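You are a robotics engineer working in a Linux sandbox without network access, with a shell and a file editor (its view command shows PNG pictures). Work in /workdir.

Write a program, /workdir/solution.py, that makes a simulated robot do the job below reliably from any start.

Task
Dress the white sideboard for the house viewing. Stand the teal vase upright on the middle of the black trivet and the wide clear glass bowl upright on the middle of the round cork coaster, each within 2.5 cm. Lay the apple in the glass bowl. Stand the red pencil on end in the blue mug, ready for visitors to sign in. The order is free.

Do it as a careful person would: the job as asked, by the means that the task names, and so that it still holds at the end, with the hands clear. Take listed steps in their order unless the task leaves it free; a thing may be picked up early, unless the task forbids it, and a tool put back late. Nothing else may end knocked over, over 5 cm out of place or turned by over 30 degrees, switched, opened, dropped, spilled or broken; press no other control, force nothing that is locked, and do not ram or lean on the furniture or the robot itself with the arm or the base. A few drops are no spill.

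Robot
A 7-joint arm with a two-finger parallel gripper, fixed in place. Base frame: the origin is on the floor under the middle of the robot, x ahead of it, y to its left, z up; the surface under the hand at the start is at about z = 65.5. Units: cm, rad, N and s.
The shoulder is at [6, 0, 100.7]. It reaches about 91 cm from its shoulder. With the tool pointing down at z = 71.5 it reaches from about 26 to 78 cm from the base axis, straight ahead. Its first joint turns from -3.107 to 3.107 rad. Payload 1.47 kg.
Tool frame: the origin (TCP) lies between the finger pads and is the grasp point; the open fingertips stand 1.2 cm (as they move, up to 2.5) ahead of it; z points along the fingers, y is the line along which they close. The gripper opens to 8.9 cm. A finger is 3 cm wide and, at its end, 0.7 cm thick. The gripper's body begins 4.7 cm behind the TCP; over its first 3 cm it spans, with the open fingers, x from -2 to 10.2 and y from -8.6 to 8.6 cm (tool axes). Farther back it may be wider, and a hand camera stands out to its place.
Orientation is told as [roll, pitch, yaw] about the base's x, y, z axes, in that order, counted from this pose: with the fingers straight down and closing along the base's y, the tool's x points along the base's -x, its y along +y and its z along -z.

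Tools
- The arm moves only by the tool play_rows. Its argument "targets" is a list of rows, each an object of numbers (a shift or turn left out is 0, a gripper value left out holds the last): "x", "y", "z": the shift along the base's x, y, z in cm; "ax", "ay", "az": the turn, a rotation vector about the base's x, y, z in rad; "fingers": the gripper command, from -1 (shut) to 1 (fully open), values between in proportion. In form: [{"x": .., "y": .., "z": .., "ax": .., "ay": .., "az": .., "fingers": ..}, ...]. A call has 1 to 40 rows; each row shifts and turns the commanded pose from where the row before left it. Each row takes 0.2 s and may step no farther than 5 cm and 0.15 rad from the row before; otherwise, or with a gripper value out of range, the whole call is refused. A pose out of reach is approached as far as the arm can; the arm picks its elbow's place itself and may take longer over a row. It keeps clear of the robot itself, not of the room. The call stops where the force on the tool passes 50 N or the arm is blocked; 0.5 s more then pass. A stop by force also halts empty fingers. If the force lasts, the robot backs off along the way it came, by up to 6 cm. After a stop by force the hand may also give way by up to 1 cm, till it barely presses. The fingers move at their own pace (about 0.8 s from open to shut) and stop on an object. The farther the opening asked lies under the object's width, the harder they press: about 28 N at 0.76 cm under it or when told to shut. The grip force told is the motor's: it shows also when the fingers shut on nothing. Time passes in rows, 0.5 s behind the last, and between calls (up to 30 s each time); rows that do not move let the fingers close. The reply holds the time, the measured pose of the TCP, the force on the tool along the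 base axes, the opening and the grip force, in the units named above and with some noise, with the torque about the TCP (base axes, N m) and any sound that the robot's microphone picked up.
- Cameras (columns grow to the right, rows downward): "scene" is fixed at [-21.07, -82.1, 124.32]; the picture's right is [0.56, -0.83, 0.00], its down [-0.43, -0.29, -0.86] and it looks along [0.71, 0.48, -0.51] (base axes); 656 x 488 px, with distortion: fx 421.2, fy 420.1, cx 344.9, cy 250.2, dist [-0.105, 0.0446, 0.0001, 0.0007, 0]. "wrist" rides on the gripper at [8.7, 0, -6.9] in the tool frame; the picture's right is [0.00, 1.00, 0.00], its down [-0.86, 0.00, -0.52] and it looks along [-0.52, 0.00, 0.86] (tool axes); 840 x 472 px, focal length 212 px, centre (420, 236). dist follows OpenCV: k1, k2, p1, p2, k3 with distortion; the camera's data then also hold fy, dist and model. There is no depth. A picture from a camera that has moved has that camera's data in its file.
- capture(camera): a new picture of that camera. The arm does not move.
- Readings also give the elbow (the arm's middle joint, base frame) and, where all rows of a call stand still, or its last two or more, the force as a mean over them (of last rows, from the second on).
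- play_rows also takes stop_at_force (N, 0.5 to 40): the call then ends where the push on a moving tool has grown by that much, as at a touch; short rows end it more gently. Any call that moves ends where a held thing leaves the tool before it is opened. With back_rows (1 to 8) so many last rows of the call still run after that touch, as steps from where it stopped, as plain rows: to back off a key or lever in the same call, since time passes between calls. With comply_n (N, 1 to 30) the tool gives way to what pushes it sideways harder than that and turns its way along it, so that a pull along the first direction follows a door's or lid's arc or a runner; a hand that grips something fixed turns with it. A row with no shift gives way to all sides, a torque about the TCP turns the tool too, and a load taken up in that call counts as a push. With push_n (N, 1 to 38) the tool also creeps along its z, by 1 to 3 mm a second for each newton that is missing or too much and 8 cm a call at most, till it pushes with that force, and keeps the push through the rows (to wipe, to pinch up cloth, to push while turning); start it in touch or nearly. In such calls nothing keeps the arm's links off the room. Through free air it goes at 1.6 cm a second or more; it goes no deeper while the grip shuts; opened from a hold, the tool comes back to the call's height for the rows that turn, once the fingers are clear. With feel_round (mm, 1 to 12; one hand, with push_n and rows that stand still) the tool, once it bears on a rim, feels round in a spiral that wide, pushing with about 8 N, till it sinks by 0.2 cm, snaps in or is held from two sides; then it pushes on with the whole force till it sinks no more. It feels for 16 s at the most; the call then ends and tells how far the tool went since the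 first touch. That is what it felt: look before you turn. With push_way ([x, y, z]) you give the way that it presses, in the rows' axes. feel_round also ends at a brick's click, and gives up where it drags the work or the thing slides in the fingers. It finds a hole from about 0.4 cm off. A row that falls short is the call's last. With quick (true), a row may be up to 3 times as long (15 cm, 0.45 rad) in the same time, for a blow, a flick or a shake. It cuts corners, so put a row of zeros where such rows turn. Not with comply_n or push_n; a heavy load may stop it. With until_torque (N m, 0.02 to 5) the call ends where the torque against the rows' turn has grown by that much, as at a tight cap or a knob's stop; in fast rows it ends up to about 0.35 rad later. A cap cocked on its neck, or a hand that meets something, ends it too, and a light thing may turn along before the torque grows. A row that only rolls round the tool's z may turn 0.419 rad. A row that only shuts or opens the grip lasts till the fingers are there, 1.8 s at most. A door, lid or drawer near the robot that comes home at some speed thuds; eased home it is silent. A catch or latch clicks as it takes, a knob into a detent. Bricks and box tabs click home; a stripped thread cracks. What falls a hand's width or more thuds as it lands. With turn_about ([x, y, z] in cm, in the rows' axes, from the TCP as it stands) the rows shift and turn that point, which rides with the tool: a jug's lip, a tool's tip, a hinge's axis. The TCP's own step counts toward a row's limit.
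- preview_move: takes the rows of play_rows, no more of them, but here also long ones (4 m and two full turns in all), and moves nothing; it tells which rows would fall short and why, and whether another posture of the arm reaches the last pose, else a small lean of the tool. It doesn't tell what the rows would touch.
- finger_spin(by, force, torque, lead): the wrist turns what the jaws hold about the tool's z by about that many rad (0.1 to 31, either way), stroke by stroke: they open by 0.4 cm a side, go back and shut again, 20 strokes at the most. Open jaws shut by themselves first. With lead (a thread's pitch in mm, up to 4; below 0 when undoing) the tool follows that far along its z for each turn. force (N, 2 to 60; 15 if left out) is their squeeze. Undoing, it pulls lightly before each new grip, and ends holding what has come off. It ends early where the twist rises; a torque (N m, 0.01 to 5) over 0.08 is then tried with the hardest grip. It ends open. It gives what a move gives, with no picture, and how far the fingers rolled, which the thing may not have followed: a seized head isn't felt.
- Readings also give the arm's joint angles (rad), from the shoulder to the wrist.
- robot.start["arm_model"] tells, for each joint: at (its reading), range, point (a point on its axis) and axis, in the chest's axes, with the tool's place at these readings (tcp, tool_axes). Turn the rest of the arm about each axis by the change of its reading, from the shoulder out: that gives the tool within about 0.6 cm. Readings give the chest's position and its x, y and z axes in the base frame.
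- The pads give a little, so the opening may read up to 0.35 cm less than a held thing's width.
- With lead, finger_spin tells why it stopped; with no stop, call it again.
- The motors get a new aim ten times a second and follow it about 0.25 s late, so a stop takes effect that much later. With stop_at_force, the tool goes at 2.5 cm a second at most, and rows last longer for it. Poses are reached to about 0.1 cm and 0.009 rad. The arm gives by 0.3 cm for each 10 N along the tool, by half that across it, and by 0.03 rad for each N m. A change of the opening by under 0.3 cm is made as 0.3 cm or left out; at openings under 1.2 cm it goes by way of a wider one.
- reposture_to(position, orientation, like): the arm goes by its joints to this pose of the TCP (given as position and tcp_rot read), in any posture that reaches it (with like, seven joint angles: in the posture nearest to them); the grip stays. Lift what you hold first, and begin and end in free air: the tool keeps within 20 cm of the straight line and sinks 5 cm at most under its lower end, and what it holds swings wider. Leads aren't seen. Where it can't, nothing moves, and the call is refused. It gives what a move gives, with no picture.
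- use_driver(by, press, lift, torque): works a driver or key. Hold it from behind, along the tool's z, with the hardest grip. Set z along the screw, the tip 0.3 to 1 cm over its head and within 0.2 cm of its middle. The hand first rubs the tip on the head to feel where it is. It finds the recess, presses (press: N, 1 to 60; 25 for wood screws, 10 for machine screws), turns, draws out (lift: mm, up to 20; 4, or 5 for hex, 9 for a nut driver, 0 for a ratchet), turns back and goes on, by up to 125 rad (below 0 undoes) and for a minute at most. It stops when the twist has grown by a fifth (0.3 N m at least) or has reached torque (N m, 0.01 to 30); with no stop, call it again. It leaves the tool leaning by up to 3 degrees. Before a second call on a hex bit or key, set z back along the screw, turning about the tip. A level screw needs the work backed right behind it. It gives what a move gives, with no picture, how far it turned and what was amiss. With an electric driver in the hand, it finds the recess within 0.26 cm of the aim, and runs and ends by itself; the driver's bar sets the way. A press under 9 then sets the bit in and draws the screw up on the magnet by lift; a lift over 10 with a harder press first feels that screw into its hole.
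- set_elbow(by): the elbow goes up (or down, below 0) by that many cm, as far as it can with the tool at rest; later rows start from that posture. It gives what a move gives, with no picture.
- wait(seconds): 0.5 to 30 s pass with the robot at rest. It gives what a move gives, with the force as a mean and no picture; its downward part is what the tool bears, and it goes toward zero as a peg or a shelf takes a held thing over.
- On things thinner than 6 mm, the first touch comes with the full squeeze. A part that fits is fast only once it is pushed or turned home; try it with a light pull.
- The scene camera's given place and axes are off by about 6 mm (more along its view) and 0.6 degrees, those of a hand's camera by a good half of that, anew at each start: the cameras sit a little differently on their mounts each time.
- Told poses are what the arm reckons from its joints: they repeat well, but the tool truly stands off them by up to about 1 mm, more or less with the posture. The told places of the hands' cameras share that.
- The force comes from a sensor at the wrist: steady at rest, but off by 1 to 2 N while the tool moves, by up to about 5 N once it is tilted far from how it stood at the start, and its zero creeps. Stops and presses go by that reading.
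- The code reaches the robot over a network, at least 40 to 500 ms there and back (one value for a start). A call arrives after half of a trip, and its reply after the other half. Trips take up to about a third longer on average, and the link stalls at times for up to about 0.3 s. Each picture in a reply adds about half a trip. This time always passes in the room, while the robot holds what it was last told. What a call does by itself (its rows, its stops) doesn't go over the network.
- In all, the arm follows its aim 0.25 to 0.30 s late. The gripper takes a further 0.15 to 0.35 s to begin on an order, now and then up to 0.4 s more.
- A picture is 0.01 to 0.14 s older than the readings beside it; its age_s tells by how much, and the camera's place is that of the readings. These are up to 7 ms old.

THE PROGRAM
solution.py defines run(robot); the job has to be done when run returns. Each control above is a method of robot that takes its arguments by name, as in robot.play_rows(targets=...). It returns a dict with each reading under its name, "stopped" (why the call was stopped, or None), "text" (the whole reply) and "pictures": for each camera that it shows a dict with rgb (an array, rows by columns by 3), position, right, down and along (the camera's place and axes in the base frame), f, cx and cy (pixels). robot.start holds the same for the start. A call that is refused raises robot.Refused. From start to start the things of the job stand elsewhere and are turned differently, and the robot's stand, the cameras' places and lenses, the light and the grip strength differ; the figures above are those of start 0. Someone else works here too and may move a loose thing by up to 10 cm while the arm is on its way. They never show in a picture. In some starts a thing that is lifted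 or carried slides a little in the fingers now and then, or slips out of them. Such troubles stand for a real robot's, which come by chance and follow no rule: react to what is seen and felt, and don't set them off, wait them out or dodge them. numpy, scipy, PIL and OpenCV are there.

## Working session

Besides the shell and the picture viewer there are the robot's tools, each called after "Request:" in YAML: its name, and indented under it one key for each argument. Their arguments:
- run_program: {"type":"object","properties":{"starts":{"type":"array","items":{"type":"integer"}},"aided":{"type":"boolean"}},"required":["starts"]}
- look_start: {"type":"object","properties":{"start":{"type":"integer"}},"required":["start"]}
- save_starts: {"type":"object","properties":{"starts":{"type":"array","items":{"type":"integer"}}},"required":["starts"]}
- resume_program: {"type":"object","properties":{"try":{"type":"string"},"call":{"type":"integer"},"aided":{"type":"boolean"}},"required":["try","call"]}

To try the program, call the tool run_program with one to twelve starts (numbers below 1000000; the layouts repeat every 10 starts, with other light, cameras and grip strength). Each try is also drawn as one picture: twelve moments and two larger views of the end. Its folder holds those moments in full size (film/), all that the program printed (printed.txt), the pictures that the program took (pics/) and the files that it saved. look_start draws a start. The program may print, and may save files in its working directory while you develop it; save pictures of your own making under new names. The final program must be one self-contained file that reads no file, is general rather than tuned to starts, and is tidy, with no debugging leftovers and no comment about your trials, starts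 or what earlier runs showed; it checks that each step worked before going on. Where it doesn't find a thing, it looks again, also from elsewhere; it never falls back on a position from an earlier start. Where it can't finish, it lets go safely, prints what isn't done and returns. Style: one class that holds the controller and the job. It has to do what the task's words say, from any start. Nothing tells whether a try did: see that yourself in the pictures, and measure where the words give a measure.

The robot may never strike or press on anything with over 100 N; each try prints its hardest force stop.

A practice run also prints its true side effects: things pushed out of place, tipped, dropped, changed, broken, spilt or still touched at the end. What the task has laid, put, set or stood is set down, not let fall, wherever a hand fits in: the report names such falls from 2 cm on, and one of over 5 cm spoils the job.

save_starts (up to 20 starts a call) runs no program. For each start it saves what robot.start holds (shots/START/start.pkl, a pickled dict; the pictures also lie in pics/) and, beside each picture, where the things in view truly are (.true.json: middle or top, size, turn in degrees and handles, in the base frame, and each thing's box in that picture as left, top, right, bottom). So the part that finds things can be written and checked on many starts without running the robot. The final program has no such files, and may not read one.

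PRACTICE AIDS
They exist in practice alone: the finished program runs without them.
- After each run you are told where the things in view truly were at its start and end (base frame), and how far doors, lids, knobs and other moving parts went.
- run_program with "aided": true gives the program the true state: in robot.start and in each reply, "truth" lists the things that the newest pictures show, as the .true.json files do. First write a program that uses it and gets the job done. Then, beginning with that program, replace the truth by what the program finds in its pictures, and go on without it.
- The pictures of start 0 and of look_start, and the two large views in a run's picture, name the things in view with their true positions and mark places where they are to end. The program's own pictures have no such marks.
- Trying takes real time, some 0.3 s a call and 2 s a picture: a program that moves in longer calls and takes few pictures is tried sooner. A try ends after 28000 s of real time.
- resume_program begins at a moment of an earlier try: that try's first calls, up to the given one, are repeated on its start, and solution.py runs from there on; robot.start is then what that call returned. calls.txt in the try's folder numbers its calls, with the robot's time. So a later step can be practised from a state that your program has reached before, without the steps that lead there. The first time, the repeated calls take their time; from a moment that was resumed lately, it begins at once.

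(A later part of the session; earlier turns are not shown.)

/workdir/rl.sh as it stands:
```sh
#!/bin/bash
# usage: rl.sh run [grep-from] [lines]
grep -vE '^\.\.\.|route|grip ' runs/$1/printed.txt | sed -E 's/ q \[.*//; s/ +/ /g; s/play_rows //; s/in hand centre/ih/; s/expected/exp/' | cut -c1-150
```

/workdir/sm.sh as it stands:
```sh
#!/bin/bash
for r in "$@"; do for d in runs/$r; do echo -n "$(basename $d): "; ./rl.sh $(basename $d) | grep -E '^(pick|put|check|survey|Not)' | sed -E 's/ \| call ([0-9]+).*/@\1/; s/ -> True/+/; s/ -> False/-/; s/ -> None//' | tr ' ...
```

Request:
run_program:
  starts: [52,56,58,51,53,57]
  aided: true

```text
start 52: the program ran to its end; ended at 302 s after 131 calls; force stops 0; side effects: none; picture: runs/021_start52/film.png
truly, at the start (base frame, cm): teal vase middle [66.8, -30.4, 76.0], turned -156.0 degrees; trivet top [46.8, -28.5, 67.3], turned 82.0 degrees; glass candle bowl middle [32.2, 42.8, 69.5], turned 75.0 degrees; coaster top [62.3, 35.3, 66.1], turned -20.0 degrees; apple middle [39.5, 28.5, 68.8], turned 18.0 degrees; pencil middle [42.2, 16.1, 65.9], turned -144.0 degrees; mug middle [62.9, -12.4, 70.2], turned -96.0 degrees; lid middle [49.0, -4.6, 77.9], turned 180.0 degrees
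truly, at the end (base frame, cm): teal vase middle [46.9, -28.7, 77.8], turned -154.0 degrees; trivet top [46.8, -28.5, 67.3], turned 82.0 degrees; glass candle bowl middle [62.2, 35.0, 70.1], turned 119.0 degrees; coaster top [62.3, 35.3, 66.1], turned -20.0 degrees; apple middle [62.2, 35.0, 69.8], turned 28.0 degrees; pencil middle [64.6, -9.7, 73.2], turned -148.0 degrees; mug middle [62.9, -12.4, 70.2], turned -96.0 degrees; coaster middle [62.3, 35.3, 65.8], turned -20.0 degrees; lid middle [49.0, -4.6, 77.9], turned 180.0 degrees
...............................................................................................................................................................................................................................................................................................................................................................................................................................................................................................................................................................................................................................................................................................................................................................................................................................................................................................................................................................................................................................................................................................................................................................................................................................................................................................................................................................................................................................................................................................................................................................................................................................................................................................................................................................................................................................................................................................................................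....................................................................................................................................................................................................................................................................................................................................................................................................................................................................................................................................................................................................................................................................

start 56: the program ran to its end; ended at 254 s after 119 calls; force stops 0; side effects: none; picture: runs/021_start56/film.png
truly, at the start (base frame, cm): teal vase middle [72.7, -19.6, 76.0], turned 42.0 degrees; trivet top [48.3, -16.3, 67.3], turned -5.0 degrees; glass candle bowl middle [46.5, 58.6, 69.5], turned -178.0 degrees; coaster top [54.0, 35.5, 66.1], turned -9.0 degrees; apple middle [40.5, 25.1, 68.8], turned 35.0 degrees; pencil middle [33.6, -4.6, 65.9], turned -100.0 degrees; mug middle [68.5, 0.7, 70.2], turned 2.0 degrees; lid middle [60.6, 16.0, 77.9], turned 180.0 degrees
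truly, at the end (base frame, cm): teal vase middle [48.3, -16.4, 77.8], turned 37.0 degrees; trivet top [48.3, -16.3, 67.3], turned -5.0 degrees; glass candle bowl middle [54.3, 35.7, 70.1], turned -178.0 degrees; coaster top [54.0, 35.5, 66.1], turned -9.0 degrees; apple middle [54.2, 35.8, 69.9], turned 33.0 degrees; pencil middle [67.1, 2.5, 73.3], turned -109.0 degrees; mug middle [68.5, 0.7, 70.2], turned 2.0 degrees; coaster middle [54.0, 35.5, 65.8], turned -9.0 degrees
truly, parts that move: white sideboard upper dining drawer slides from 0 (shut) to 320 (open) mm: 0 at the start, 0 to 0 on the way, 0 at the end; sliding sideboard door slides from 0 (shut) to 390 (open) mm: 0 at the start, 0 to 0 on the way, 0 at the end; white sideboard upper lounge drawer slides from 0 (shut) to 320 (open) mm: 0 at the start, 0 to 0 on the way, 0 at the end
..............................................................................................................................................................................................................................................................................................................................................................................................................................................................................................................................................................................................................................................................................................................................................................................................................................................................................................................................................................................................................................................................................................................................................................................................................................................................................................................................................................................................................................................................................................................................................................................................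.....................................................................................................................................................................................................................................................................................................................................................................................................................................................................................................................................................................................................................................................................................................................................................................................................................................................................................................................................................................................................

start 58: the program ran to its end; ended at 282 s after 120 calls; force stops 0; side effects: none; picture: runs/021_start58/film.png
truly, at the start (base frame, cm): teal vase middle [69.9, 32.0, 76.0], turned -170.0 degrees; trivet top [48.8, 18.7, 67.3], turned -114.0 degrees; glass candle bowl middle [11.3, 72.7, 69.5], turned -7.0 degrees; coaster top [30.5, 57.3, 66.1], turned -145.0 degrees; apple middle [18.7, 42.2, 68.8], turned 2.0 degrees; pencil middle [34.0, 23.3, 65.9], turned -132.0 degrees; mug middle [50.5, 46.8, 70.2], turned 111.0 degrees; lid middle [36.8, 38.2, 77.9], turned -135.0 degrees; trivet middle [48.8, 18.7, 66.4], turned -114.0 degrees; candle tin middle [36.8, 38.2, 71.9], turned -135.0 degrees
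truly, at the end (base frame, cm): teal vase middle [48.8, 18.7, 77.8], turned -173.0 degrees; trivet top [48.8, 18.7, 67.3], turned -114.0 degrees; glass candle bowl middle [30.4, 57.6, 70.1], turned -10.0 degrees; coaster top [30.5, 57.3, 66.1], turned -145.0 degrees; apple middle [30.4, 57.5, 69.8], turned -4.0 degrees; pencil middle [50.2, 46.7, 73.4], turned 120.0 degrees; mug middle [50.5, 46.8, 70.2], turned 111.0 degrees; coaster middle [30.5, 57.3, 65.8], turned -145.0 degrees
truly, parts that move: white sideboard upper dining drawer slides from 0 (shut) to 320 (open) mm: 0 at the start, 0 to 0 on the way, 0 at the end; sliding sideboard door slides from 0 (shut) to 390 (open) mm: 0 at the start, 0 to 0 on the way, 0 at the end; white sideboard upper lounge drawer slides from 0 (shut) to 320 (open) mm: 0 at the start, 0 to 0 on the way, 0 at the end
......................................................................................................................................................................................................................................................................................................................................................................................................................................................................................................................................................................................................................................................................................................................................................................................................................................................................................................................................................................................................................................................................................................................................................................................................................................................................................................................................................................................................................................................................................................................................................................................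.............................................................................................................................................................................................................................................................................................................................................................................................................................................................................................................................................................................................................................................................................................................................................................................................................................................................................................................................................................................................................

start 51: the program ran to its end; ended at 267 s after 127 calls; force stops 0; side effects: none; picture: runs/021_start51/film.png
truly, at the start (base frame, cm): teal vase middle [58.5, -42.6, 76.0], turned -167.0 degrees; trivet top [36.5, -21.7, 67.3], turned -30.0 degrees; glass candle bowl middle [41.6, 47.1, 69.5], turned 73.0 degrees; coaster top [66.5, 39.1, 66.1], turned 170.0 degrees; apple middle [45.8, 25.8, 68.8], turned -90.0 degrees; pencil middle [31.1, 21.7, 65.9], turned 47.0 degrees; mug middle [64.4, -25.7, 70.2], turned 175.0 degrees; lid middle [49.0, 9.4, 77.9], turned 180.0 degrees; candle tin middle [49.0, 9.4, 71.9], turned 180.0 degrees
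truly, at the end (base frame, cm): teal vase middle [36.5, -21.9, 77.8], turned -164.0 degrees; trivet top [36.5, -21.7, 67.3], turned -30.0 degrees; glass candle bowl middle [66.5, 39.3, 70.1], turned 90.0 degrees; coaster top [66.5, 39.1, 66.1], turned 170.0 degrees; apple middle [66.7, 39.2, 70.0], turned -42.0 degrees; pencil middle [67.5, -24.4, 73.4], turned 38.0 degrees; mug middle [64.4, -25.7, 70.2], turned 175.0 degrees; lid middle [49.0, 9.4, 77.9], turned 180.0 degrees; candle tin middle [49.0, 9.4, 71.9], turned 180.0 degrees; coaster middle [66.5, 39.1, 65.8], turned 170.0 degrees
truly, parts that move: white sideboard upper dining drawer slides from 0 (shut) to 320 (open) mm: 0 at the start, 0 to 0 on the way, 0 at the end; sliding sideboard door slides from 0 (shut) to 390 (open) mm: 0 at the start, 0 to 0 on the way, 0 at the end; white sideboard upper lounge drawer slides from 0 (shut) to 320 (open) mm: 0 at the start, 0 to 0 on the way, 0 at the end
.......................................................................................................................................................................................................................................................................................................................................................................................................................................................................................................................................................................................................................................................................................................................................................................................................................................................................................................................................................................................................................................................................................................................................................................................................................................................................................................................................................................................................................................................................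............................................................................................................................................................................................................................................................................................................................................................................................................................................................................................................................................................................................................................................................................................................................................................................................................................................................................................................................................................................................................................................................................................................................

start 53: the program ran to its end; ended at 286 s after 130 calls; force stops 0; side effects: none; picture: runs/021_start53/film.png
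truly, at the start (base frame, cm): teal vase middle [74.5, 16.5, 76.0], turned -103.0 degrees; trivet top [42.5, 12.1, 67.3], turned -75.0 degrees; glass candle bowl middle [13.4, 75.1, 69.5], turned 146.0 degrees; coaster top [44.0, 60.3, 66.1], turned 28.0 degrees; apple middle [13.1, 54.7, 68.8], turned 168.0 degrees; pencil middle [24.0, 25.6, 65.9], turned -114.0 degrees; mug middle [61.3, 38.1, 70.2], turned 159.0 degrees
truly, at the end (base frame, cm): teal vase middle [42.6, 12.1, 77.8], turned -98.0 degrees; trivet top [42.5, 12.1, 67.3], turned -75.0 degrees; glass candle bowl middle [43.6, 60.6, 70.1], turned 141.0 degrees; coaster top [44.0, 60.3, 66.1], turned 28.0 degrees; apple middle [43.5, 60.7, 69.8], turned 173.0 degrees; pencil middle [63.9, 39.0, 73.2], turned -119.0 degrees; mug middle [61.3, 38.1, 70.2], turned 159.0 degrees; lid middle [36.2, 40.2, 77.9], turned -135.0 degrees; candle tin middle [36.2, 40.2, 71.9], turned -135.0 degrees; coaster middle [44.0, 60.3, 65.8], turned 28.0 degrees
truly, parts that move: white sideboard upper dining drawer slides from 0 (shut) to 320 (open) mm: 0 at the start, 0 to 0 on the way, 0 at the end; sliding sideboard door slides from 0 (shut) to 390 (open) mm: 0 at the start, 0 to 0 on the way, 0 at the end; white sideboard upper lounge drawer slides from 0 (shut) to 320 (open) mm: 0 at the start, 0 to 0 on the way, 0 at the end
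................................................................................................................................................................................................................................................................................................................................................................................................................................................................................................................................................................................................................................................................................................................................................................................................................................................................................................................................................................................................................................................................................................................................................................................................................................................................................................................................................................................................................................................................................................................................................................................................................................................................................................................................................................................................................................................................................................................................................................................................................................................................................................................................................................................................................................................................................................................................................................................................................................................................................................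...................................................................................................

start 57: the program ran to its end; ended at 329 s after 129 calls; force stops 0; side effects: none; picture: runs/021_start57/film.png
truly, at the start (base frame, cm): teal vase middle [72.4, -26.8, 76.0], turned 100.0 degrees; trivet top [37.2, -24.2, 67.3], turned 15.0 degrees; glass candle bowl middle [49.3, 23.1, 69.5], turned 121.0 degrees; coaster top [70.6, 35.9, 66.1], turned 36.0 degrees; apple middle [41.2, 45.4, 68.8], turned -172.0 degrees; pencil middle [38.8, 23.7, 65.9], turned 90.0 degrees; mug middle [64.9, 8.0, 70.2], turned 167.0 degrees; lid middle [47.4, 6.0, 77.9], turned 180.0 degrees
truly, at the end (base frame, cm): teal vase middle [37.3, -24.5, 77.8], turned 100.0 degrees; trivet top [37.2, -24.2, 67.3], turned 15.0 degrees; glass candle bowl middle [71.1, 35.7, 70.1], turned 176.0 degrees; coaster top [70.6, 35.9, 66.1], turned 36.0 degrees; apple middle [71.1, 35.7, 69.7], turned -164.0 degrees; pencil middle [66.4, 9.5, 73.3], turned 89.0 degrees; mug middle [64.9, 8.0, 70.2], turned 167.0 degrees; coaster middle [70.6, 35.9, 65.8], turned 36.0 degrees
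truly, parts that move: white sideboard upper dining drawer slides from 0 (shut) to 320 (open) mm: 0 at the start, 0 to 0 on the way, 0 at the end; sliding sideboard door slides from 0 (shut) to 390 (open) mm: 0 at the start, 0 to 0 on the way, 0 at the end; white sideboard upper lounge drawer slides from 0 (shut) to 320 (open) mm: 0 at the start, 0 to 0 on the way, 0 at the end
..................................................................................................................................................................................................................................................................................................................................................................................................................................................................................................................................................................................................................................................................................................................................................................................................................................................................................................................................................................................................................................................................................................................................................................................................................................................................................................................................................................................................................................................................................................................................................................................................................................................................................................................................................................................................................................................................................................................................................................................................................................................................................................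.................................................................................................................................................................................................................................................................................................................................................................................................................................................................................................
```

```bash
cd /workdir && ./sm.sh '021_*'; for d in runs/021_*; do echo -n "$(basename $d): $(grep -cE 'reposture' $d/calls.txt)/$(grep -cE 'set_elbow' $d/calls.txt)/$(grep -c 'joint . at its end' $d/printed.txt) "; done; echo; python3 events.py '021_*' | head -30
```

```text
021_start51: survey list@13 pick bowl+@31 put bowl+@40 check bowl+@41 pick apple+@54 put apple+@66 check apple+@67 pick pencil+@80 put pencil+@91 check pencil+@92 pick vase+@104 put vase+@113 check vase+@114 survey@127 
021_start52: survey list@15 pick bowl+@32 put bowl+@41 check bowl+@42 pick apple+@54 put apple+@66 check apple+@67 pick pencil+@80 put pencil+@91 check pencil+@92 pick vase+@108 put vase+@118 check vase+@119 survey@131 
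021_start53: survey list@13 pick bowl+@24 put bowl+@34 check bowl+@35 pick apple+@49 put apple+@61 check apple+@62 pick pencil+@82 put pencil+@93 check pencil+@94 pick vase+@107 put vase+@117 check vase+@118 survey@130 
021_start56: survey list@13 pick bowl+@25 put bowl+@34 check bowl+@35 pick apple+@47 put apple+@60 check apple+@61 pick pencil+@74 put pencil+@84 check pencil+@85 pick vase+@96 put vase+@105 check vase+@106 survey@119 
021_start57: survey list@14 pick bowl+@26 put bowl+@35 check bowl+@36 pick apple+@48 put apple+@60 check apple+@61 pick pencil+@84 put pencil+@95 check pencil+@96 pick vase+@108 put vase+@117 check vase+@118 survey@129 
021_start58: survey list@13 pick bowl+@24 put bowl+@33 check bowl+@34 pick apple+@46 put apple+@59 check apple+@60 pick pencil+@73 put pencil+@83 check pencil+@84 pick vase+@97 put vase+@107 check vase+@108 survey@120 
021_start51: 5/3/0 021_start52: 7/2/0 021_start53: 4/2/0 021_start56: 5/2/0 021_start57: 4/4/0 021_start58: 6/1/0 
runs/021_start51/log.pkl 37
 pic5 call20 bowl MOVED [ 8.3 -2.   0. ] tcp-dist 15
 pic23 call80 pencil slid [ 0.5 -0.  -0.3] tilt 27 z [68.8, 70.0] w 0.67
runs/021_start52/log.pkl 36
 pic21 call80 pencil slid [ 0.7 -0.2 -0.1] tilt 6 z [68.8, 69.7] w 0.72
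 pic25 call97 vase MOVED [0.4 6.3 0. ] tcp-dist 22
runs/021_start53/log.pkl 37
 pic19 call69 pencil MOVED [ 8.8 -3.6  0. ] tcp-dist 12
runs/021_start56/log.pkl 35
runs/021_start57/log.pkl 38
 pic20 call70 pencil MOVED [-6.7 -1.5  0. ] tcp-dist 9
 pic24 call84 pencil slid [ 0.9  0.  -0.2] tilt 46 z [68.6, 69.8] w 0.68
runs/021_start58/log.pkl 35
```

View /workdir/runs/021_start57/film.png

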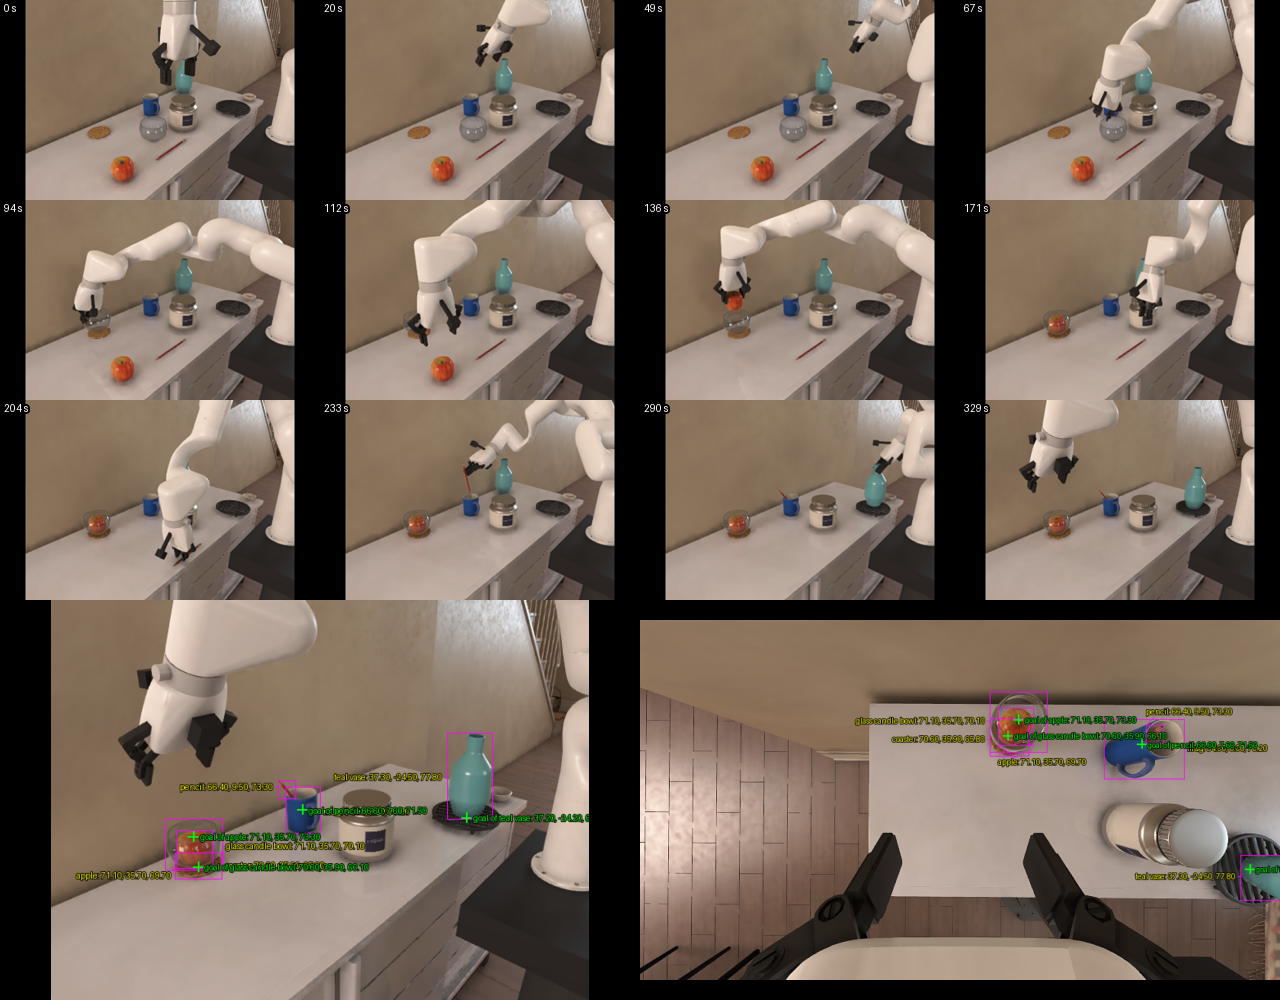

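Request:
run_program:
  starts: [50,54,55,59,60,61,62,63,64,65,66,67]
  aided: true

```text
start 50: the program ran to its end; ended at 365 s after 155 calls; force stops 0; side effects: none; picture: runs/022_start50/film.png
truly, at the start (base frame, cm): teal vase middle [40.7, -66.6, 76.0], turned -94.0 degrees; trivet top [17.3, -53.0, 67.3], turned 43.0 degrees; glass candle bowl middle [88.3, -0.6, 69.5], turned -59.0 degrees; coaster top [64.7, -19.6, 66.1], turned 180.0 degrees; apple middle [68.4, -2.1, 68.8], turned -95.0 degrees; pencil middle [29.4, -30.0, 65.9], turned 49.0 degrees; mug middle [58.6, -51.4, 70.2], turned -73.0 degrees; lid middle [47.4, -36.1, 77.9], turned 135.0 degrees; candle tin middle [47.4, -36.1, 71.9], turned 135.0 degrees
truly, at the end (base frame, cm): teal vase middle [17.2, -53.2, 77.8], turned -108.0 degrees; trivet top [17.3, -53.0, 67.3], turned 43.0 degrees; glass candle bowl middle [65.4, -19.2, 70.1], turned -57.0 degrees; apple middle [65.4, -19.1, 69.8], turned -97.0 degrees; pencil middle [57.7, -51.5, 73.2], turned 78.0 degrees; mug middle [58.6, -51.4, 70.2], turned -73.0 degrees; coaster middle [64.7, -19.6, 65.8], turned 180.0 degrees; lid middle [47.4, -36.1, 77.9], turned 135.0 degrees
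truly, parts that move: white sideboard upper dining drawer slides from 0 (shut) to 320 (open) mm: 0 at the start, 0 to 0 on the way, 0 at the end; sliding sideboard door slides from 0 (shut) to 390 (open) mm: 0 at the start, 0 to 0 on the way, 0 at the end
..............................................................................................................................................................................................................................................................................................................................................................................................................................................................................................................................................................................................................................................................................................................................................................................................................................................................................................................................................................................................................................................................................................................................................................................................................................................................................................................................................................................................................................................................................................................................................................................................................................................................................................................................................................................................................................................................................................................................................................................................................................................................................................................................................................................................................................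.....................................................................................................................................................................................................................................................................................................................................................................

start 54: the program ran to its end; ended at 359 s after 147 calls; force stops 0; side effects: none; picture: runs/022_start54/film.png
truly, at the start (base frame, cm): teal vase middle [75.1, -10.6, 76.0], turned 100.0 degrees; trivet top [44.0, -14.4, 67.3], turned 175.0 degrees; glass candle bowl middle [59.4, 58.4, 69.5], turned -127.0 degrees; coaster top [54.7, 41.8, 66.1], turned -47.0 degrees; apple middle [38.6, 54.9, 68.8], turned 155.0 degrees; pencil middle [39.6, 12.8, 65.9], turned -49.0 degrees; mug middle [78.5, 4.3, 70.2], turned -128.0 degrees; lid middle [59.0, 18.4, 77.9], turned 180.0 degrees; candle tin middle [59.0, 18.4, 71.9], turned 180.0 degrees; trivet middle [44.0, -14.4, 66.4], turned 175.0 degrees
truly, at the end (base frame, cm): teal vase middle [44.1, -14.3, 77.8], turned 105.0 degrees; trivet top [44.0, -14.4, 67.3], turned 175.0 degrees; glass candle bowl middle [54.8, 42.1, 70.1], turned -132.0 degrees; coaster top [54.7, 41.8, 66.1], turned -47.0 degrees; apple middle [54.8, 42.2, 69.8], turned 158.0 degrees; pencil middle [81.4, 5.0, 73.3], turned -23.0 degrees; mug middle [78.5, 4.3, 70.2], turned -128.0 degrees; lid middle [59.0, 18.4, 77.9], turned 180.0 degrees; coaster middle [54.7, 41.8, 65.8], turned -47.0 degrees; candle tin middle [59.0, 18.4, 71.9], turned 180.0 degrees
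truly, parts that move: white sideboard upper dining drawer slides from 0 (shut) to 320 (open) mm: 0 at the start, 0 to 0 on the way, 0 at the end; sliding sideboard door slides from 0 (shut) to 390 (open) mm: 0 at the start, 0 to 0 on the way, 0 at the end
..............................................................................................................................................................................................................................................................................................................................................................................................................................................................................................................................................................................................................................................................................................................................................................................................................................................................................................................................................................................................................................................................................................................................................................................................................................................................................................................................................................................................................................................................................................................................................................................................................................................................................................................................................................................................................................................................................................................................................................................................................................................................................................................................................................................................................................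.....................................................................................................................................................................................................................................................................................................................................................................

start 55: the program ran to its end; ended at 267 s after 120 calls; force stops 0; side effects: none; picture: runs/022_start55/film.png
truly, at the start (base frame, cm): teal vase middle [73.3, 27.3, 76.0], turned -133.0 degrees; trivet top [44.9, 16.8, 67.3], turned -7.0 degrees; glass candle bowl middle [9.4, 81.1, 69.5], turned 65.0 degrees; coaster top [14.0, 62.5, 66.1], turned -75.0 degrees; apple middle [5.3, 49.1, 68.8], turned -163.0 degrees; pencil middle [14.5, 47.7, 65.9], turned -136.0 degrees; mug middle [40.0, 56.8, 70.2], turned 67.0 degrees; lid middle [30.5, 45.8, 77.9], turned -135.0 degrees
truly, at the end (base frame, cm): teal vase middle [44.9, 16.7, 77.8], turned -133.0 degrees; trivet top [44.9, 16.8, 67.3], turned -7.0 degrees; glass candle bowl middle [13.9, 62.4, 70.1], turned 59.0 degrees; coaster top [14.0, 62.5, 66.1], turned -75.0 degrees; apple middle [13.9, 62.5, 69.8], turned -150.0 degrees; pencil middle [37.7, 56.3, 73.3], turned 148.0 degrees; mug middle [40.0, 56.8, 70.2], turned 67.0 degrees; coaster middle [14.0, 62.5, 65.8], turned -75.0 degrees; lid middle [30.5, 45.8, 77.9], turned -135.0 degrees
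truly, parts that move: sliding sideboard door slides from 0 (shut) to 390 (open) mm: 0 at the start, 0 to 0 on the way, 0 at the end
..........................................................................................................................................................................................................................................................................................................................................................................................................................................................................................................................................................................................................................................................................................................................................................................................................................................................................................................................................................................................................................................................................................................................................................................................................................................................................................................................................................................................................................................................................................................................................................................................................................................................................................................................................................................................................................................................................................................................................................................................................................................................................................................................................................................................................................................................................................................................................................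.........................................................................................................................................................................................................................................

start 59: the program ran to its end; ended at 253 s after 122 calls; force stops 0; side effects: none; picture: runs/022_start59/film.png
truly, at the start (base frame, cm): teal vase middle [56.7, -46.3, 76.0], turned -3.0 degrees; trivet top [33.5, -31.3, 67.3], turned 70.0 degrees; glass candle bowl middle [65.7, 42.3, 69.5], turned 42.0 degrees; coaster top [64.0, 11.1, 66.1], turned -178.0 degrees; apple middle [39.3, 22.9, 68.8], turned 125.0 degrees; pencil middle [29.9, 10.7, 65.9], turned 38.0 degrees; mug middle [64.8, -16.6, 70.2], turned 120.0 degrees
truly, at the end (base frame, cm): teal vase middle [33.4, -31.3, 77.8], turned -9.0 degrees; trivet top [33.5, -31.3, 67.3], turned 70.0 degrees; glass candle bowl middle [64.0, 11.0, 70.1], turned 48.0 degrees; coaster top [64.0, 11.1, 66.1], turned -178.0 degrees; apple middle [64.1, 11.1, 69.8], turned 130.0 degrees; pencil middle [67.0, -16.7, 73.3], turned 46.0 degrees; mug middle [64.8, -16.6, 70.2], turned 120.0 degrees; lid middle [49.0, -1.1, 77.9], turned 180.0 degrees; coaster middle [64.0, 11.1, 65.8], turned -178.0 degrees; candle tin middle [49.0, -1.1, 71.9], turned 180.0 degrees
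................................................................................................................................................................................................................................................................................................................................................................................................................................................................................................................................................................................................................................................................................................................................................................................................................................................................................................................................................................................................................................................................................................................................................................................................................................................................................................................................................................................................................................................................................................................................................................................................................................................................................................................................................................................................................................................................................................................................................................................................................................................................................................................................................................................................................................................................................................................................................................................................................................................................................................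...................................................................................................

start 60: the program ran to its end; ended at 272 s after 119 calls; force stops 0; side effects: none; picture: runs/022_start60/film.png
truly, at the start (base frame, cm): teal vase middle [40.7, -66.6, 76.0], turned -94.0 degrees; trivet top [17.3, -53.0, 67.3], turned 43.0 degrees; glass candle bowl middle [88.3, -0.6, 69.5], turned -59.0 degrees; coaster top [64.7, -19.6, 66.1], turned 180.0 degrees; apple middle [68.4, -2.1, 68.8], turned -95.0 degrees; pencil middle [29.4, -30.0, 65.9], turned 49.0 degrees; mug middle [58.6, -51.4, 70.2], turned -73.0 degrees; coaster middle [64.7, -19.6, 65.8], turned 180.0 degrees; lid middle [47.4, -36.1, 77.9], turned 135.0 degrees
truly, at the end (base frame, cm): teal vase middle [17.1, -53.4, 77.8], turned -109.0 degrees; trivet top [17.3, -53.0, 67.3], turned 43.0 degrees; glass candle bowl middle [64.7, -19.6, 70.1], turned -64.0 degrees; coaster top [64.7, -19.6, 66.1], turned 180.0 degrees; apple middle [64.6, -19.4, 69.9], turned -101.0 degrees; pencil middle [57.6, -51.5, 73.3], turned 75.0 degrees; mug middle [58.6, -51.4, 70.2], turned -73.0 degrees; coaster middle [64.7, -19.6, 65.8], turned 180.0 degrees; lid middle [47.4, -36.1, 77.9], turned 135.0 degrees
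................................................................................................................................................................................................................................................................................................................................................................................................................................................................................................................................................................................................................................................................................................................................................................................................................................................................................................................................................................................................................................................................................................................................................................................................................................................................................................................................................................................................................................................................................................................................................................................................................................................................................................................................................................................................................................................................................................................................................................................................................................................................................................................................................................................................................................................................................................................................................................................................................................................................................................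...................................................................................................

start 61: the program ran to its end; ended at 297 s after 137 calls; force stops 0; side effects: none; picture: runs/022_start61/film.png
truly, at the start (base frame, cm): teal vase middle [58.5, -42.6, 76.0], turned -167.0 degrees; trivet top [36.5, -21.7, 67.3], turned -30.0 degrees; glass candle bowl middle [41.6, 47.1, 69.5], turned 73.0 degrees; coaster top [66.5, 39.1, 66.1], turned 170.0 degrees; apple middle [45.8, 25.8, 68.8], turned -90.0 degrees; pencil middle [31.1, 21.7, 65.9], turned 47.0 degrees; mug middle [64.4, -25.7, 70.2], turned 175.0 degrees; lid middle [49.0, 9.4, 77.9], turned 180.0 degrees; candle tin middle [49.0, 9.4, 71.9], turned 180.0 degrees; trivet middle [36.5, -21.7, 66.4], turned -30.0 degrees
truly, at the end (base frame, cm): teal vase middle [36.5, -21.7, 77.8], turned -163.0 degrees; trivet top [36.5, -21.7, 67.3], turned -30.0 degrees; glass candle bowl middle [66.9, 39.5, 70.1], turned 130.0 degrees; apple middle [66.9, 39.4, 69.8], turned -47.0 degrees; pencil middle [67.7, -24.8, 73.4], turned 26.0 degrees; mug middle [64.4, -25.7, 70.2], turned 175.0 degrees; small dish middle [37.5, -39.1, 67.0], turned 180.0 degrees; trivet middle [36.5, -21.7, 66.4], turned -30.0 degrees
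truly, parts that move: white sideboard upper dining drawer slides from 0 (shut) to 320 (open) mm: 0 at the start, 0 to 0 on the way, 0 at the end; sliding sideboard door slides from 0 (shut) to 390 (open) mm: 0 at the start, 0 to 0 on the way, 0 at the end; white sideboard upper lounge drawer slides from 0 (shut) to 320 (open) mm: 0 at the start, 0 to 0 on the way, 0 at the end
..................................................................................................................................................................................................................................................................................................................................................................................................................................................................................................................................................................................................................................................................................................................................................................................................................................................................................................................................................................................................................................................................................................................................................................................................................................................................................................................................................................................................................................................................................................................................................................................................................................................................................................................................................................................................................................................................................................................................................................................................................................................................................................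.................................................................................................................................................................................................................................................................................................................................................................................................................................................................................................

start 62: the program ran to its end; ended at 260 s after 126 calls; force stops 0; side effects: none; picture: runs/022_start62/film.png
truly, at the start (base frame, cm): teal vase middle [66.8, -30.4, 76.0], turned -156.0 degrees; trivet top [46.8, -28.5, 67.3], turned 82.0 degrees; glass candle bowl middle [32.2, 42.8, 69.5], turned 75.0 degrees; coaster top [62.3, 35.3, 66.1], turned -20.0 degrees; apple middle [39.5, 28.5, 68.8], turned 18.0 degrees; pencil middle [42.2, 16.1, 65.9], turned -144.0 degrees; mug middle [62.9, -12.4, 70.2], turned -96.0 degrees; lid middle [49.0, -4.6, 77.9], turned 180.0 degrees; trivet middle [46.8, -28.5, 66.4], turned 82.0 degrees; candle tin middle [49.0, -4.6, 71.9], turned 180.0 degrees
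truly, at the end (base frame, cm): teal vase middle [47.0, -28.7, 77.8], turned -157.0 degrees; trivet top [46.8, -28.5, 67.3], turned 82.0 degrees; glass candle bowl middle [62.2, 35.2, 70.1], turned 17.0 degrees; coaster top [62.3, 35.3, 66.1], turned -20.0 degrees; apple middle [62.2, 35.1, 69.8], turned 21.0 degrees; pencil middle [64.6, -9.6, 73.2], turned -146.0 degrees; mug middle [62.9, -12.4, 70.2], turned -96.0 degrees; coaster middle [62.3, 35.3, 65.8], turned -20.0 degrees; lid middle [49.0, -4.6, 77.9], turned 180.0 degrees
................................................................................................................................................................................................................................................................................................................................................................................................................................................................................................................................................................................................................................................................................................................................................................................................................................................................................................................................................................................................................................................................................................................................................................................................................................................................................................................................................................................................................................................................................................................................................................................................................................................................................................................................................................................................................................................................................................................................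...................................................................................................................................................................................................................................................................................................................................................................................................................................................................................................................................................................................................................................................................

start 63: the program ran to its end; ended at 325 s after 151 calls; force stops 0; side effects: none; picture: runs/022_start63/film.png
truly, at the start (base frame, cm): teal vase middle [74.5, 16.5, 76.0], turned -103.0 degrees; trivet top [42.5, 12.1, 67.3], turned -75.0 degrees; glass candle bowl middle [13.4, 75.1, 69.5], turned 146.0 degrees; coaster top [44.0, 60.3, 66.1], turned 28.0 degrees; apple middle [13.1, 54.7, 68.8], turned 168.0 degrees; pencil middle [24.0, 25.6, 65.9], turned -114.0 degrees; mug middle [61.3, 38.1, 70.2], turned 159.0 degrees; lid middle [36.2, 40.2, 77.9], turned -135.0 degrees; candle tin middle [36.2, 40.2, 71.9], turned -135.0 degrees; coaster middle [44.0, 60.3, 65.8], turned 28.0 degrees
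truly, at the end (base frame, cm): teal vase middle [42.7, 12.1, 77.8], turned -99.0 degrees; trivet top [42.5, 12.1, 67.3], turned -75.0 degrees; glass candle bowl middle [43.6, 60.7, 70.1], turned 147.0 degrees; apple middle [43.9, 60.7, 69.9], turned 159.0 degrees; pencil middle [63.7, 39.1, 73.3], turned -116.0 degrees; mug middle [61.3, 38.1, 70.2], turned 159.0 degrees; lid middle [36.2, 40.2, 77.9], turned -135.0 degrees; candle tin middle [36.2, 40.2, 71.9], turned -135.0 degrees; coaster middle [44.0, 60.2, 65.8], turned 28.0 degrees
truly, parts that move: white sideboard upper dining drawer slides from 0 (shut) to 320 (open) mm: 0 at the start, 0 to 0 on the way, 0 at the end; sliding sideboard door slides from 0 (shut) to 390 (open) mm: 0 at the start, 0 to 0 on the way, 0 at the end; white sideboard upper lounge drawer slides from 0 (shut) to 320 (open) mm: 0 at the start, 0 to 0 on the way, 0 at the end
............................................................................................................................................................................................................................................................................................................................................................................................................................................................................................................................................................................................................................................................................................................................................................................................................................................................................................................................................................................................................................................................................................................................................................................................................................................................................................................................................................................................................................................................................................................................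.......................................................................................................................................................................................................................................................................................................................................................................................................................................................................................................................................................................................................................................................................................................................................................................................................................................................................................................................................................................................................................................................................

start 64: the program ran to its end; ended at 370 s after 145 calls; force stops 0; side effects: teal vase is still touched; picture: runs/022_start64/film.png
truly, at the start (base frame, cm): teal vase middle [75.1, -10.6, 76.0], turned 100.0 degrees; trivet top [44.0, -14.4, 67.3], turned 175.0 degrees; glass candle bowl middle [59.4, 58.4, 69.5], turned -127.0 degrees; coaster top [54.7, 41.8, 66.1], turned -47.0 degrees; apple middle [38.6, 54.9, 68.8], turned 155.0 degrees; pencil middle [39.6, 12.8, 65.9], turned -49.0 degrees; mug middle [78.5, 4.3, 70.2], turned -128.0 degrees; coaster middle [54.7, 41.8, 65.8], turned -47.0 degrees; lid middle [59.0, 18.4, 77.9], turned 180.0 degrees; candle tin middle [59.0, 18.4, 71.9], turned 180.0 degrees
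truly, at the end (base frame, cm): teal vase middle [69.6, 31.0, 89.0], turned -32.0 degrees; trivet top [44.0, -14.4, 67.3], turned 175.0 degrees; glass candle bowl middle [55.2, 41.6, 70.1], turned -139.0 degrees; apple middle [55.2, 41.6, 69.8], turned 155.0 degrees; pencil middle [81.3, 4.9, 73.3], turned -25.0 degrees; mug middle [78.5, 4.3, 70.2], turned -128.0 degrees; lid middle [59.0, 18.5, 77.9], turned -179.0 degrees; candle tin middle [59.0, 18.5, 71.9], turned -179.0 degrees; coaster middle [54.7, 41.8, 65.8], turned -47.0 degrees
truly, parts that move: white sideboard upper dining drawer slides from 0 (shut) to 320 (open) mm: 0 at the start, 0 to 0 on the way, 0 at the end; sliding sideboard door slides from 0 (shut) to 390 (open) mm: 0 at the start, 0 to 0 on the way, 0 at the end
.......................................................................................................................................................................................................................................................................................................................................................................................................................................................................................................................................................................................................................................................................................................................................................................................................................................................................................................................................................................................................................................................................................................................................................................................................................................................................................................................................................................................................................................................................................................................................................................................................................................................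............................................................................................................................................................................................................................................................................................................................................................................................................................................................................................................................................................................................................................................................................................................................................................................................................................................................................................................................................

start 65: the program ran to its end; ended at 255 s after 122 calls; force stops 0; side effects: none; picture: runs/022_start65/film.png
truly, at the start (base frame, cm): teal vase middle [73.3, 27.3, 76.0], turned -133.0 degrees; trivet top [44.9, 16.8, 67.3], turned -7.0 degrees; glass candle bowl middle [9.4, 81.1, 69.5], turned 65.0 degrees; coaster top [14.0, 62.5, 66.1], turned -75.0 degrees; apple middle [5.3, 49.1, 68.8], turned -164.0 degrees; pencil middle [14.5, 47.7, 65.9], turned -136.0 degrees; mug middle [40.0, 56.8, 70.2], turned 66.0 degrees; lid middle [30.5, 45.8, 77.9], turned -135.0 degrees; candle tin middle [30.5, 45.8, 71.9], turned -135.0 degrees; coaster middle [14.0, 62.5, 65.8], turned -75.0 degrees
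truly, at the end (base frame, cm): teal vase middle [45.2, 16.6, 77.8], turned -133.0 degrees; trivet top [44.9, 16.8, 67.3], turned -7.0 degrees; glass candle bowl middle [13.9, 62.4, 70.1], turned 63.0 degrees; apple middle [13.9, 62.5, 69.8], turned -151.0 degrees; pencil middle [37.8, 56.3, 73.3], turned 144.0 degrees; mug middle [40.0, 56.8, 70.2], turned 66.0 degrees; coaster middle [14.0, 62.5, 65.8], turned -75.0 degrees; lid middle [30.5, 45.8, 77.9], turned -135.0 degrees
........................................................................................................................................................................................................................................................................................................................................................................................................................................................................................................................................................................................................................................................................................................................................................................................................................................................................................................................................................................................................................................................................................................................................................................................................................................................................................................................................................................................................................................................................................................................................................................................................................................................................................................................................................................................................................................................................................................................................................................................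...........................................................................................................................................................................................................................................................................................................................................................................................................................................................................................................................................................................................................

start 66: the program ran to its end; ended at 285 s after 130 calls; force stops 0; side effects: none; picture: runs/022_start66/film.png
truly, at the start (base frame, cm): teal vase middle [72.7, -19.6, 76.0], turned 42.0 degrees; trivet top [48.3, -16.3, 67.3], turned -5.0 degrees; glass candle bowl middle [46.5, 58.6, 69.5], turned -178.0 degrees; coaster top [54.0, 35.5, 66.1], turned -9.0 degrees; apple middle [40.5, 25.1, 68.8], turned 35.0 degrees; pencil middle [33.6, -4.6, 65.9], turned -100.0 degrees; mug middle [68.5, 0.7, 70.2], turned 2.0 degrees; coaster middle [54.0, 35.5, 65.8], turned -9.0 degrees; lid middle [60.6, 16.0, 77.9], turned 180.0 degrees
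truly, at the end (base frame, cm): teal vase middle [48.4, -16.1, 77.8], turned 37.0 degrees; trivet top [48.3, -16.3, 67.3], turned -5.0 degrees; glass candle bowl middle [54.3, 35.9, 70.1], turned -178.0 degrees; coaster top [54.0, 35.5, 66.1], turned -9.0 degrees; apple middle [54.4, 35.9, 69.8], turned 33.0 degrees; pencil middle [67.4, 2.4, 73.2], turned -106.0 degrees; mug middle [68.5, 0.7, 70.2], turned 2.0 degrees; coaster middle [54.0, 35.5, 65.8], turned -9.0 degrees
............................................................................................................................................................................................................................................................................................................................................................................................................................................................................................................................................................................................................................................................................................................................................................................................................................................................................................................................................................................................................................................................................................................................................................................................................................................................................................................................................................................................................................................................................................................................................................................................................................................................................................................................................................................................................................................................................................................................................................................................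.......................................................................................................................................................................................................................................................................................................................................................................................................................................................................................................................................................................................................

start 67: the program ran to its end; ended at 260 s after 120 calls; force stops 0; side effects: none; picture: runs/022_start67/film.png
truly, at the start (base frame, cm): teal vase middle [72.4, -26.8, 76.0], turned 100.0 degrees; trivet top [37.2, -24.2, 67.3], turned 15.0 degrees; glass candle bowl middle [49.3, 23.1, 69.5], turned 121.0 degrees; coaster top [70.6, 35.9, 66.1], turned 36.0 degrees; apple middle [41.2, 45.4, 68.8], turned -172.0 degrees; pencil middle [38.8, 23.7, 65.9], turned 90.0 degrees; mug middle [64.9, 8.0, 70.2], turned 167.0 degrees; lid middle [47.4, 6.0, 77.9], turned 180.0 degrees
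truly, at the end (base frame, cm): teal vase middle [37.1, -24.5, 77.8], turned 56.0 degrees; trivet top [37.2, -24.2, 67.3], turned 15.0 degrees; glass candle bowl middle [70.5, 35.9, 70.1], turned 155.0 degrees; coaster top [70.6, 35.8, 66.1], turned 36.0 degrees; apple middle [70.7, 36.3, 70.0], turned -153.0 degrees; pencil middle [66.8, 5.8, 73.3], turned 95.0 degrees; mug middle [64.9, 8.0, 70.2], turned 167.0 degrees; coaster middle [70.6, 35.8, 65.8], turned 36.0 degrees
...........................................................................................................................................................................................................................................................................................................................................................................................................................................................................................................................................................................................................................................................................................................................................................................................................................................................................................................................................................................................................................................................................................................................................................................................................................................................................................................................................................................................................................................................................................................................................................................................................................................................................................................................................................................................................................................................................................................................................................................................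........................................................................................................................................................................................................................................................................................................................................................................................................................................................................................................................................................................................................
```

```bash
cd /workdir && ./sm.sh '022_start5[04]' '022_start6[134]' | sed -E 's/(pick|put|check) [a-z]+\+@[0-9]+ //g'; grep -vE '^\.\.\.' runs/022_start64/printed.txt | sed -E 's/ +/ /g; s/ q \[.*//' | cut -c1-200 | sed -n '/check pencil/,$p' | head -70
```

```text
022_start50: survey list@12 pick pencil-@73 put_back@75 survey@86 survey@155 
022_start54: survey list@15 put vase-@98 put_back@101 survey@113 survey@147 
022_start61: survey list@14 survey@137 
022_start63: survey list@13 pick pencil-@76 survey@89 survey@151 
022_start64: survey list@14 put vase-@107 put_back@110 survey@145 Not done: the vase isn't where it belongs, at the trivet. 
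check pencil -> True | call 89
 grip 8.0 -> None | call 90 w 7.95
 best_grasp vase -> [ 75.06 -10.59 85.54 2.2 0. -0.15] | call 90
 route [[73.0, 9.0, 88.0], [74.0, -9.0, 96.0]] [74.09 -9.26 96.42 2.2 0. -0.15] 0.1s
 find vase pic 25 seen score [1.24] err 0.3 [ 75.36 -10.48 76. ]
 feel [74.88 -9.82 89.99 2.21 0. -0.15] 0.45 5 -> False | call 94 at [74.89 -9.83 90. 2.21 0. -0.15] w 7.95 F [0.2 0.4 0.2]
 * pic 26 call 95 vase [67.5, -7.8, 76.0] tilt 0 z [65.5, 86.5] 
 find vase pic 26 seen score [-0.36 1.17] err 0.2 [67.7 -7.7 76. ]
 best_grasp vase -> [67.7 -7.7 85.55 2.23 0. 0. ] | call 96
 route [[74.0, -9.0, 96.0], [68.0, -8.0, 97.0]] [67.7 -7.7 96.55 2.23 0. 0. ] 0.1s
 find vase pic 27 seen score [1.34] err 0.3 [67.78 -7.7 76. ]
 feel [67.78 -7.7 90.05 2.23 0. 0. ] 0.45 5 -> False | call 100 at [67.73 -7.74 90.08 2.23 0. -0.01] w 7.95 F [0.1 0.3 0.1]
 find vase pic 28 seen score [1.19] err 0.3 [67.78 -7.7 76. ]
 feel [67.78 -7.7 85.55 2.23 0. 0. ] 0.45 5 -> False | call 102 at [67.71 -7.72 85.54 2.23 -0. -0. ] w 7.95 F [0.1 0.5 0.1]
 find vase pic 29 seen score [0.95] err 0.3 [67.78 -7.78 76. ]
 grip 0.0 -> None | call 104 w 4.28
 load vase pic 30 swing 0.00 slide -0.2 err 0.2 tilt 1
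pick vase -> True | call 106 at [67.75 -7.68 88.84 2.23 -0. -0. ] w 4.28 F [ 0.3 0.3 -4.3]
 route [[68.0, -8.0, 91.0], [44.0, -15.0, 91.0]] [ 44. -14.56 89.15 1.99 0. 0. ] 0.4s
 ! 107 play_rows 244.5 stopped in row 4: touch [] [67.77, -7.68, 90.15] [0.0, 0.1, 0.3] 4.35
 glide [67.75 -7.68 90.84 2.23 -0. 0. ] -> False | call 107 at [67.77 -7.68 90.15 2.22 -0. -0. ] w 4.35 F [0. 0.1 0.3]
put vase -> False | call 107 at [67.77 -7.68 90.15 2.22 -0. -0. ] w 4.35 F [0. 0.1 0.3]
 ! 108 play_rows 252.7 stopped in row 37: touch [] [67.79, -7.66, 84.94] [-0.2, 0.4, 0.6] 0.0
 feel [67.77 -7.68 83.54 2.22 -0. -0. ] 0.15 3 -> True | call 108 at [67.79 -7.66 84.94 2.23 -0. -0. ] w 0.0 F [-0.2 0.4 0.6]
 grip 7.0 -> None | call 109 w 0.35
put_back -> None | call 110
 grip 8.9 -> None | call 111 w 0.35
 route [[68.0, -8.0, 100.0], [55.0, -29.0, 100.0]] [ 55.04 -29. 97.07 0. 0. 0.55] 0.8s
 * pic 31 call 115 vase [59.8, -29.1, 89.4] tilt 32 z [76.7, 102.2] 
 route [[55.0, -29.0, 97.0], [55.0, 7.0, 97.0]] [55.04 7. 97.07 0. 0. 0.55] 0.1s
 * pic 32 call 119 vase [59.6, 6.8, 89.1] tilt 30 z [76.4, 101.8] 
 route [[55.0, 7.0, 97.0], [55.0, 43.0, 97.0]] [55.04 43. 97.07 0. 0. 0.55] 0.3s
 * pic 33 call 123 vase [59.6, 42.9, 89.2] tilt 31 z [76.4, 101.9] 
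 find tin pic 33 seen score [0.65 0.65] err 0.2 [59.08 18.2 72.05]
 find vase pic 33 gone score [-0.6 0.21] err 0.0 
 find mug pic 33 seen score [1.57] err 0.3 [79.78 5.52 70.25]
 find apple pic 33 hidden score [0.13 0.03] err 0.0 
 find trivet pic 33 seen score [1.08] err 0.1 [ 44.08 -14.48 66.4 ]
 find coaster pic 33 hidden score [0.03 0.03] err 0.0 
 find dish pic 33 seen score [0.79] err 0.4 [ 47.48 -30.52 66.95]
 route [[55.0, 43.0, 97.0], [43.0, 55.0, 97.0]] [43.04 55. 97.07 0. 0. 0.55] 0.0s
 * pic 34 call 126 vase [47.6, 54.9, 89.2] tilt 31 z [76.5, 102.0] 
 route [[43.0, 55.0, 97.0], [43.0, 23.0, 97.0]] [43.04 23. 97.07 0. 0. 0.55] 0.1s
 * pic 35 call 130 vase [47.6, 22.8, 89.1] tilt 31 z [76.4, 101.9] 
 route [[43.0, 23.0, 97.0], [48.0, -9.0, 98.0]] [47.87 -9. 97.76 0. 0. 0.4 ] 0.1s
 * pic 36 call 134 vase [51.3, -9.2, 89.2] tilt 22 z [76.8, 101.7] 
 route [[48.0, -9.0, 98.0], [43.0, -41.0, 97.0]] [ 43.04 -41. 97.07 0. 0. 0.55] 0.1s
 * pic 37 call 138 vase [47.7, -41.0, 89.2] tilt 31 z [76.5, 102.0] 
 find vase pic 37 gone score [-0.01] err 0.0 
 find coaster pic 37 hidden score [0.14 0.14] err 0.0 
 route [[43.0, -41.0, 97.0], [65.0, -17.0, 97.0]] [ 65.04 -17. 97.07 0. 0. 0.55] 0.1s
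 * pic 38 call 141 vase [69.6, -17.1, 89.2] tilt 31 z [76.5, 102.0] 
 route [[65.0, -17.0, 97.0], [65.0, 31.0, 97.0]] [65.04 31. 97.07 0. 0. 0.55] 0.1s
 * pic 39 call 145 vase [69.6, 30.9, 89.1] tilt 30 z [76.4, 101.8] 
 find vase pic 39 gone score [0.31] err 0.0 
 find coaster pic 39 hidden score [0.11 0.11] err 0.0 
survey -> None | call 145
Not done: the vase isn't where it belongs, at the trivet.
```

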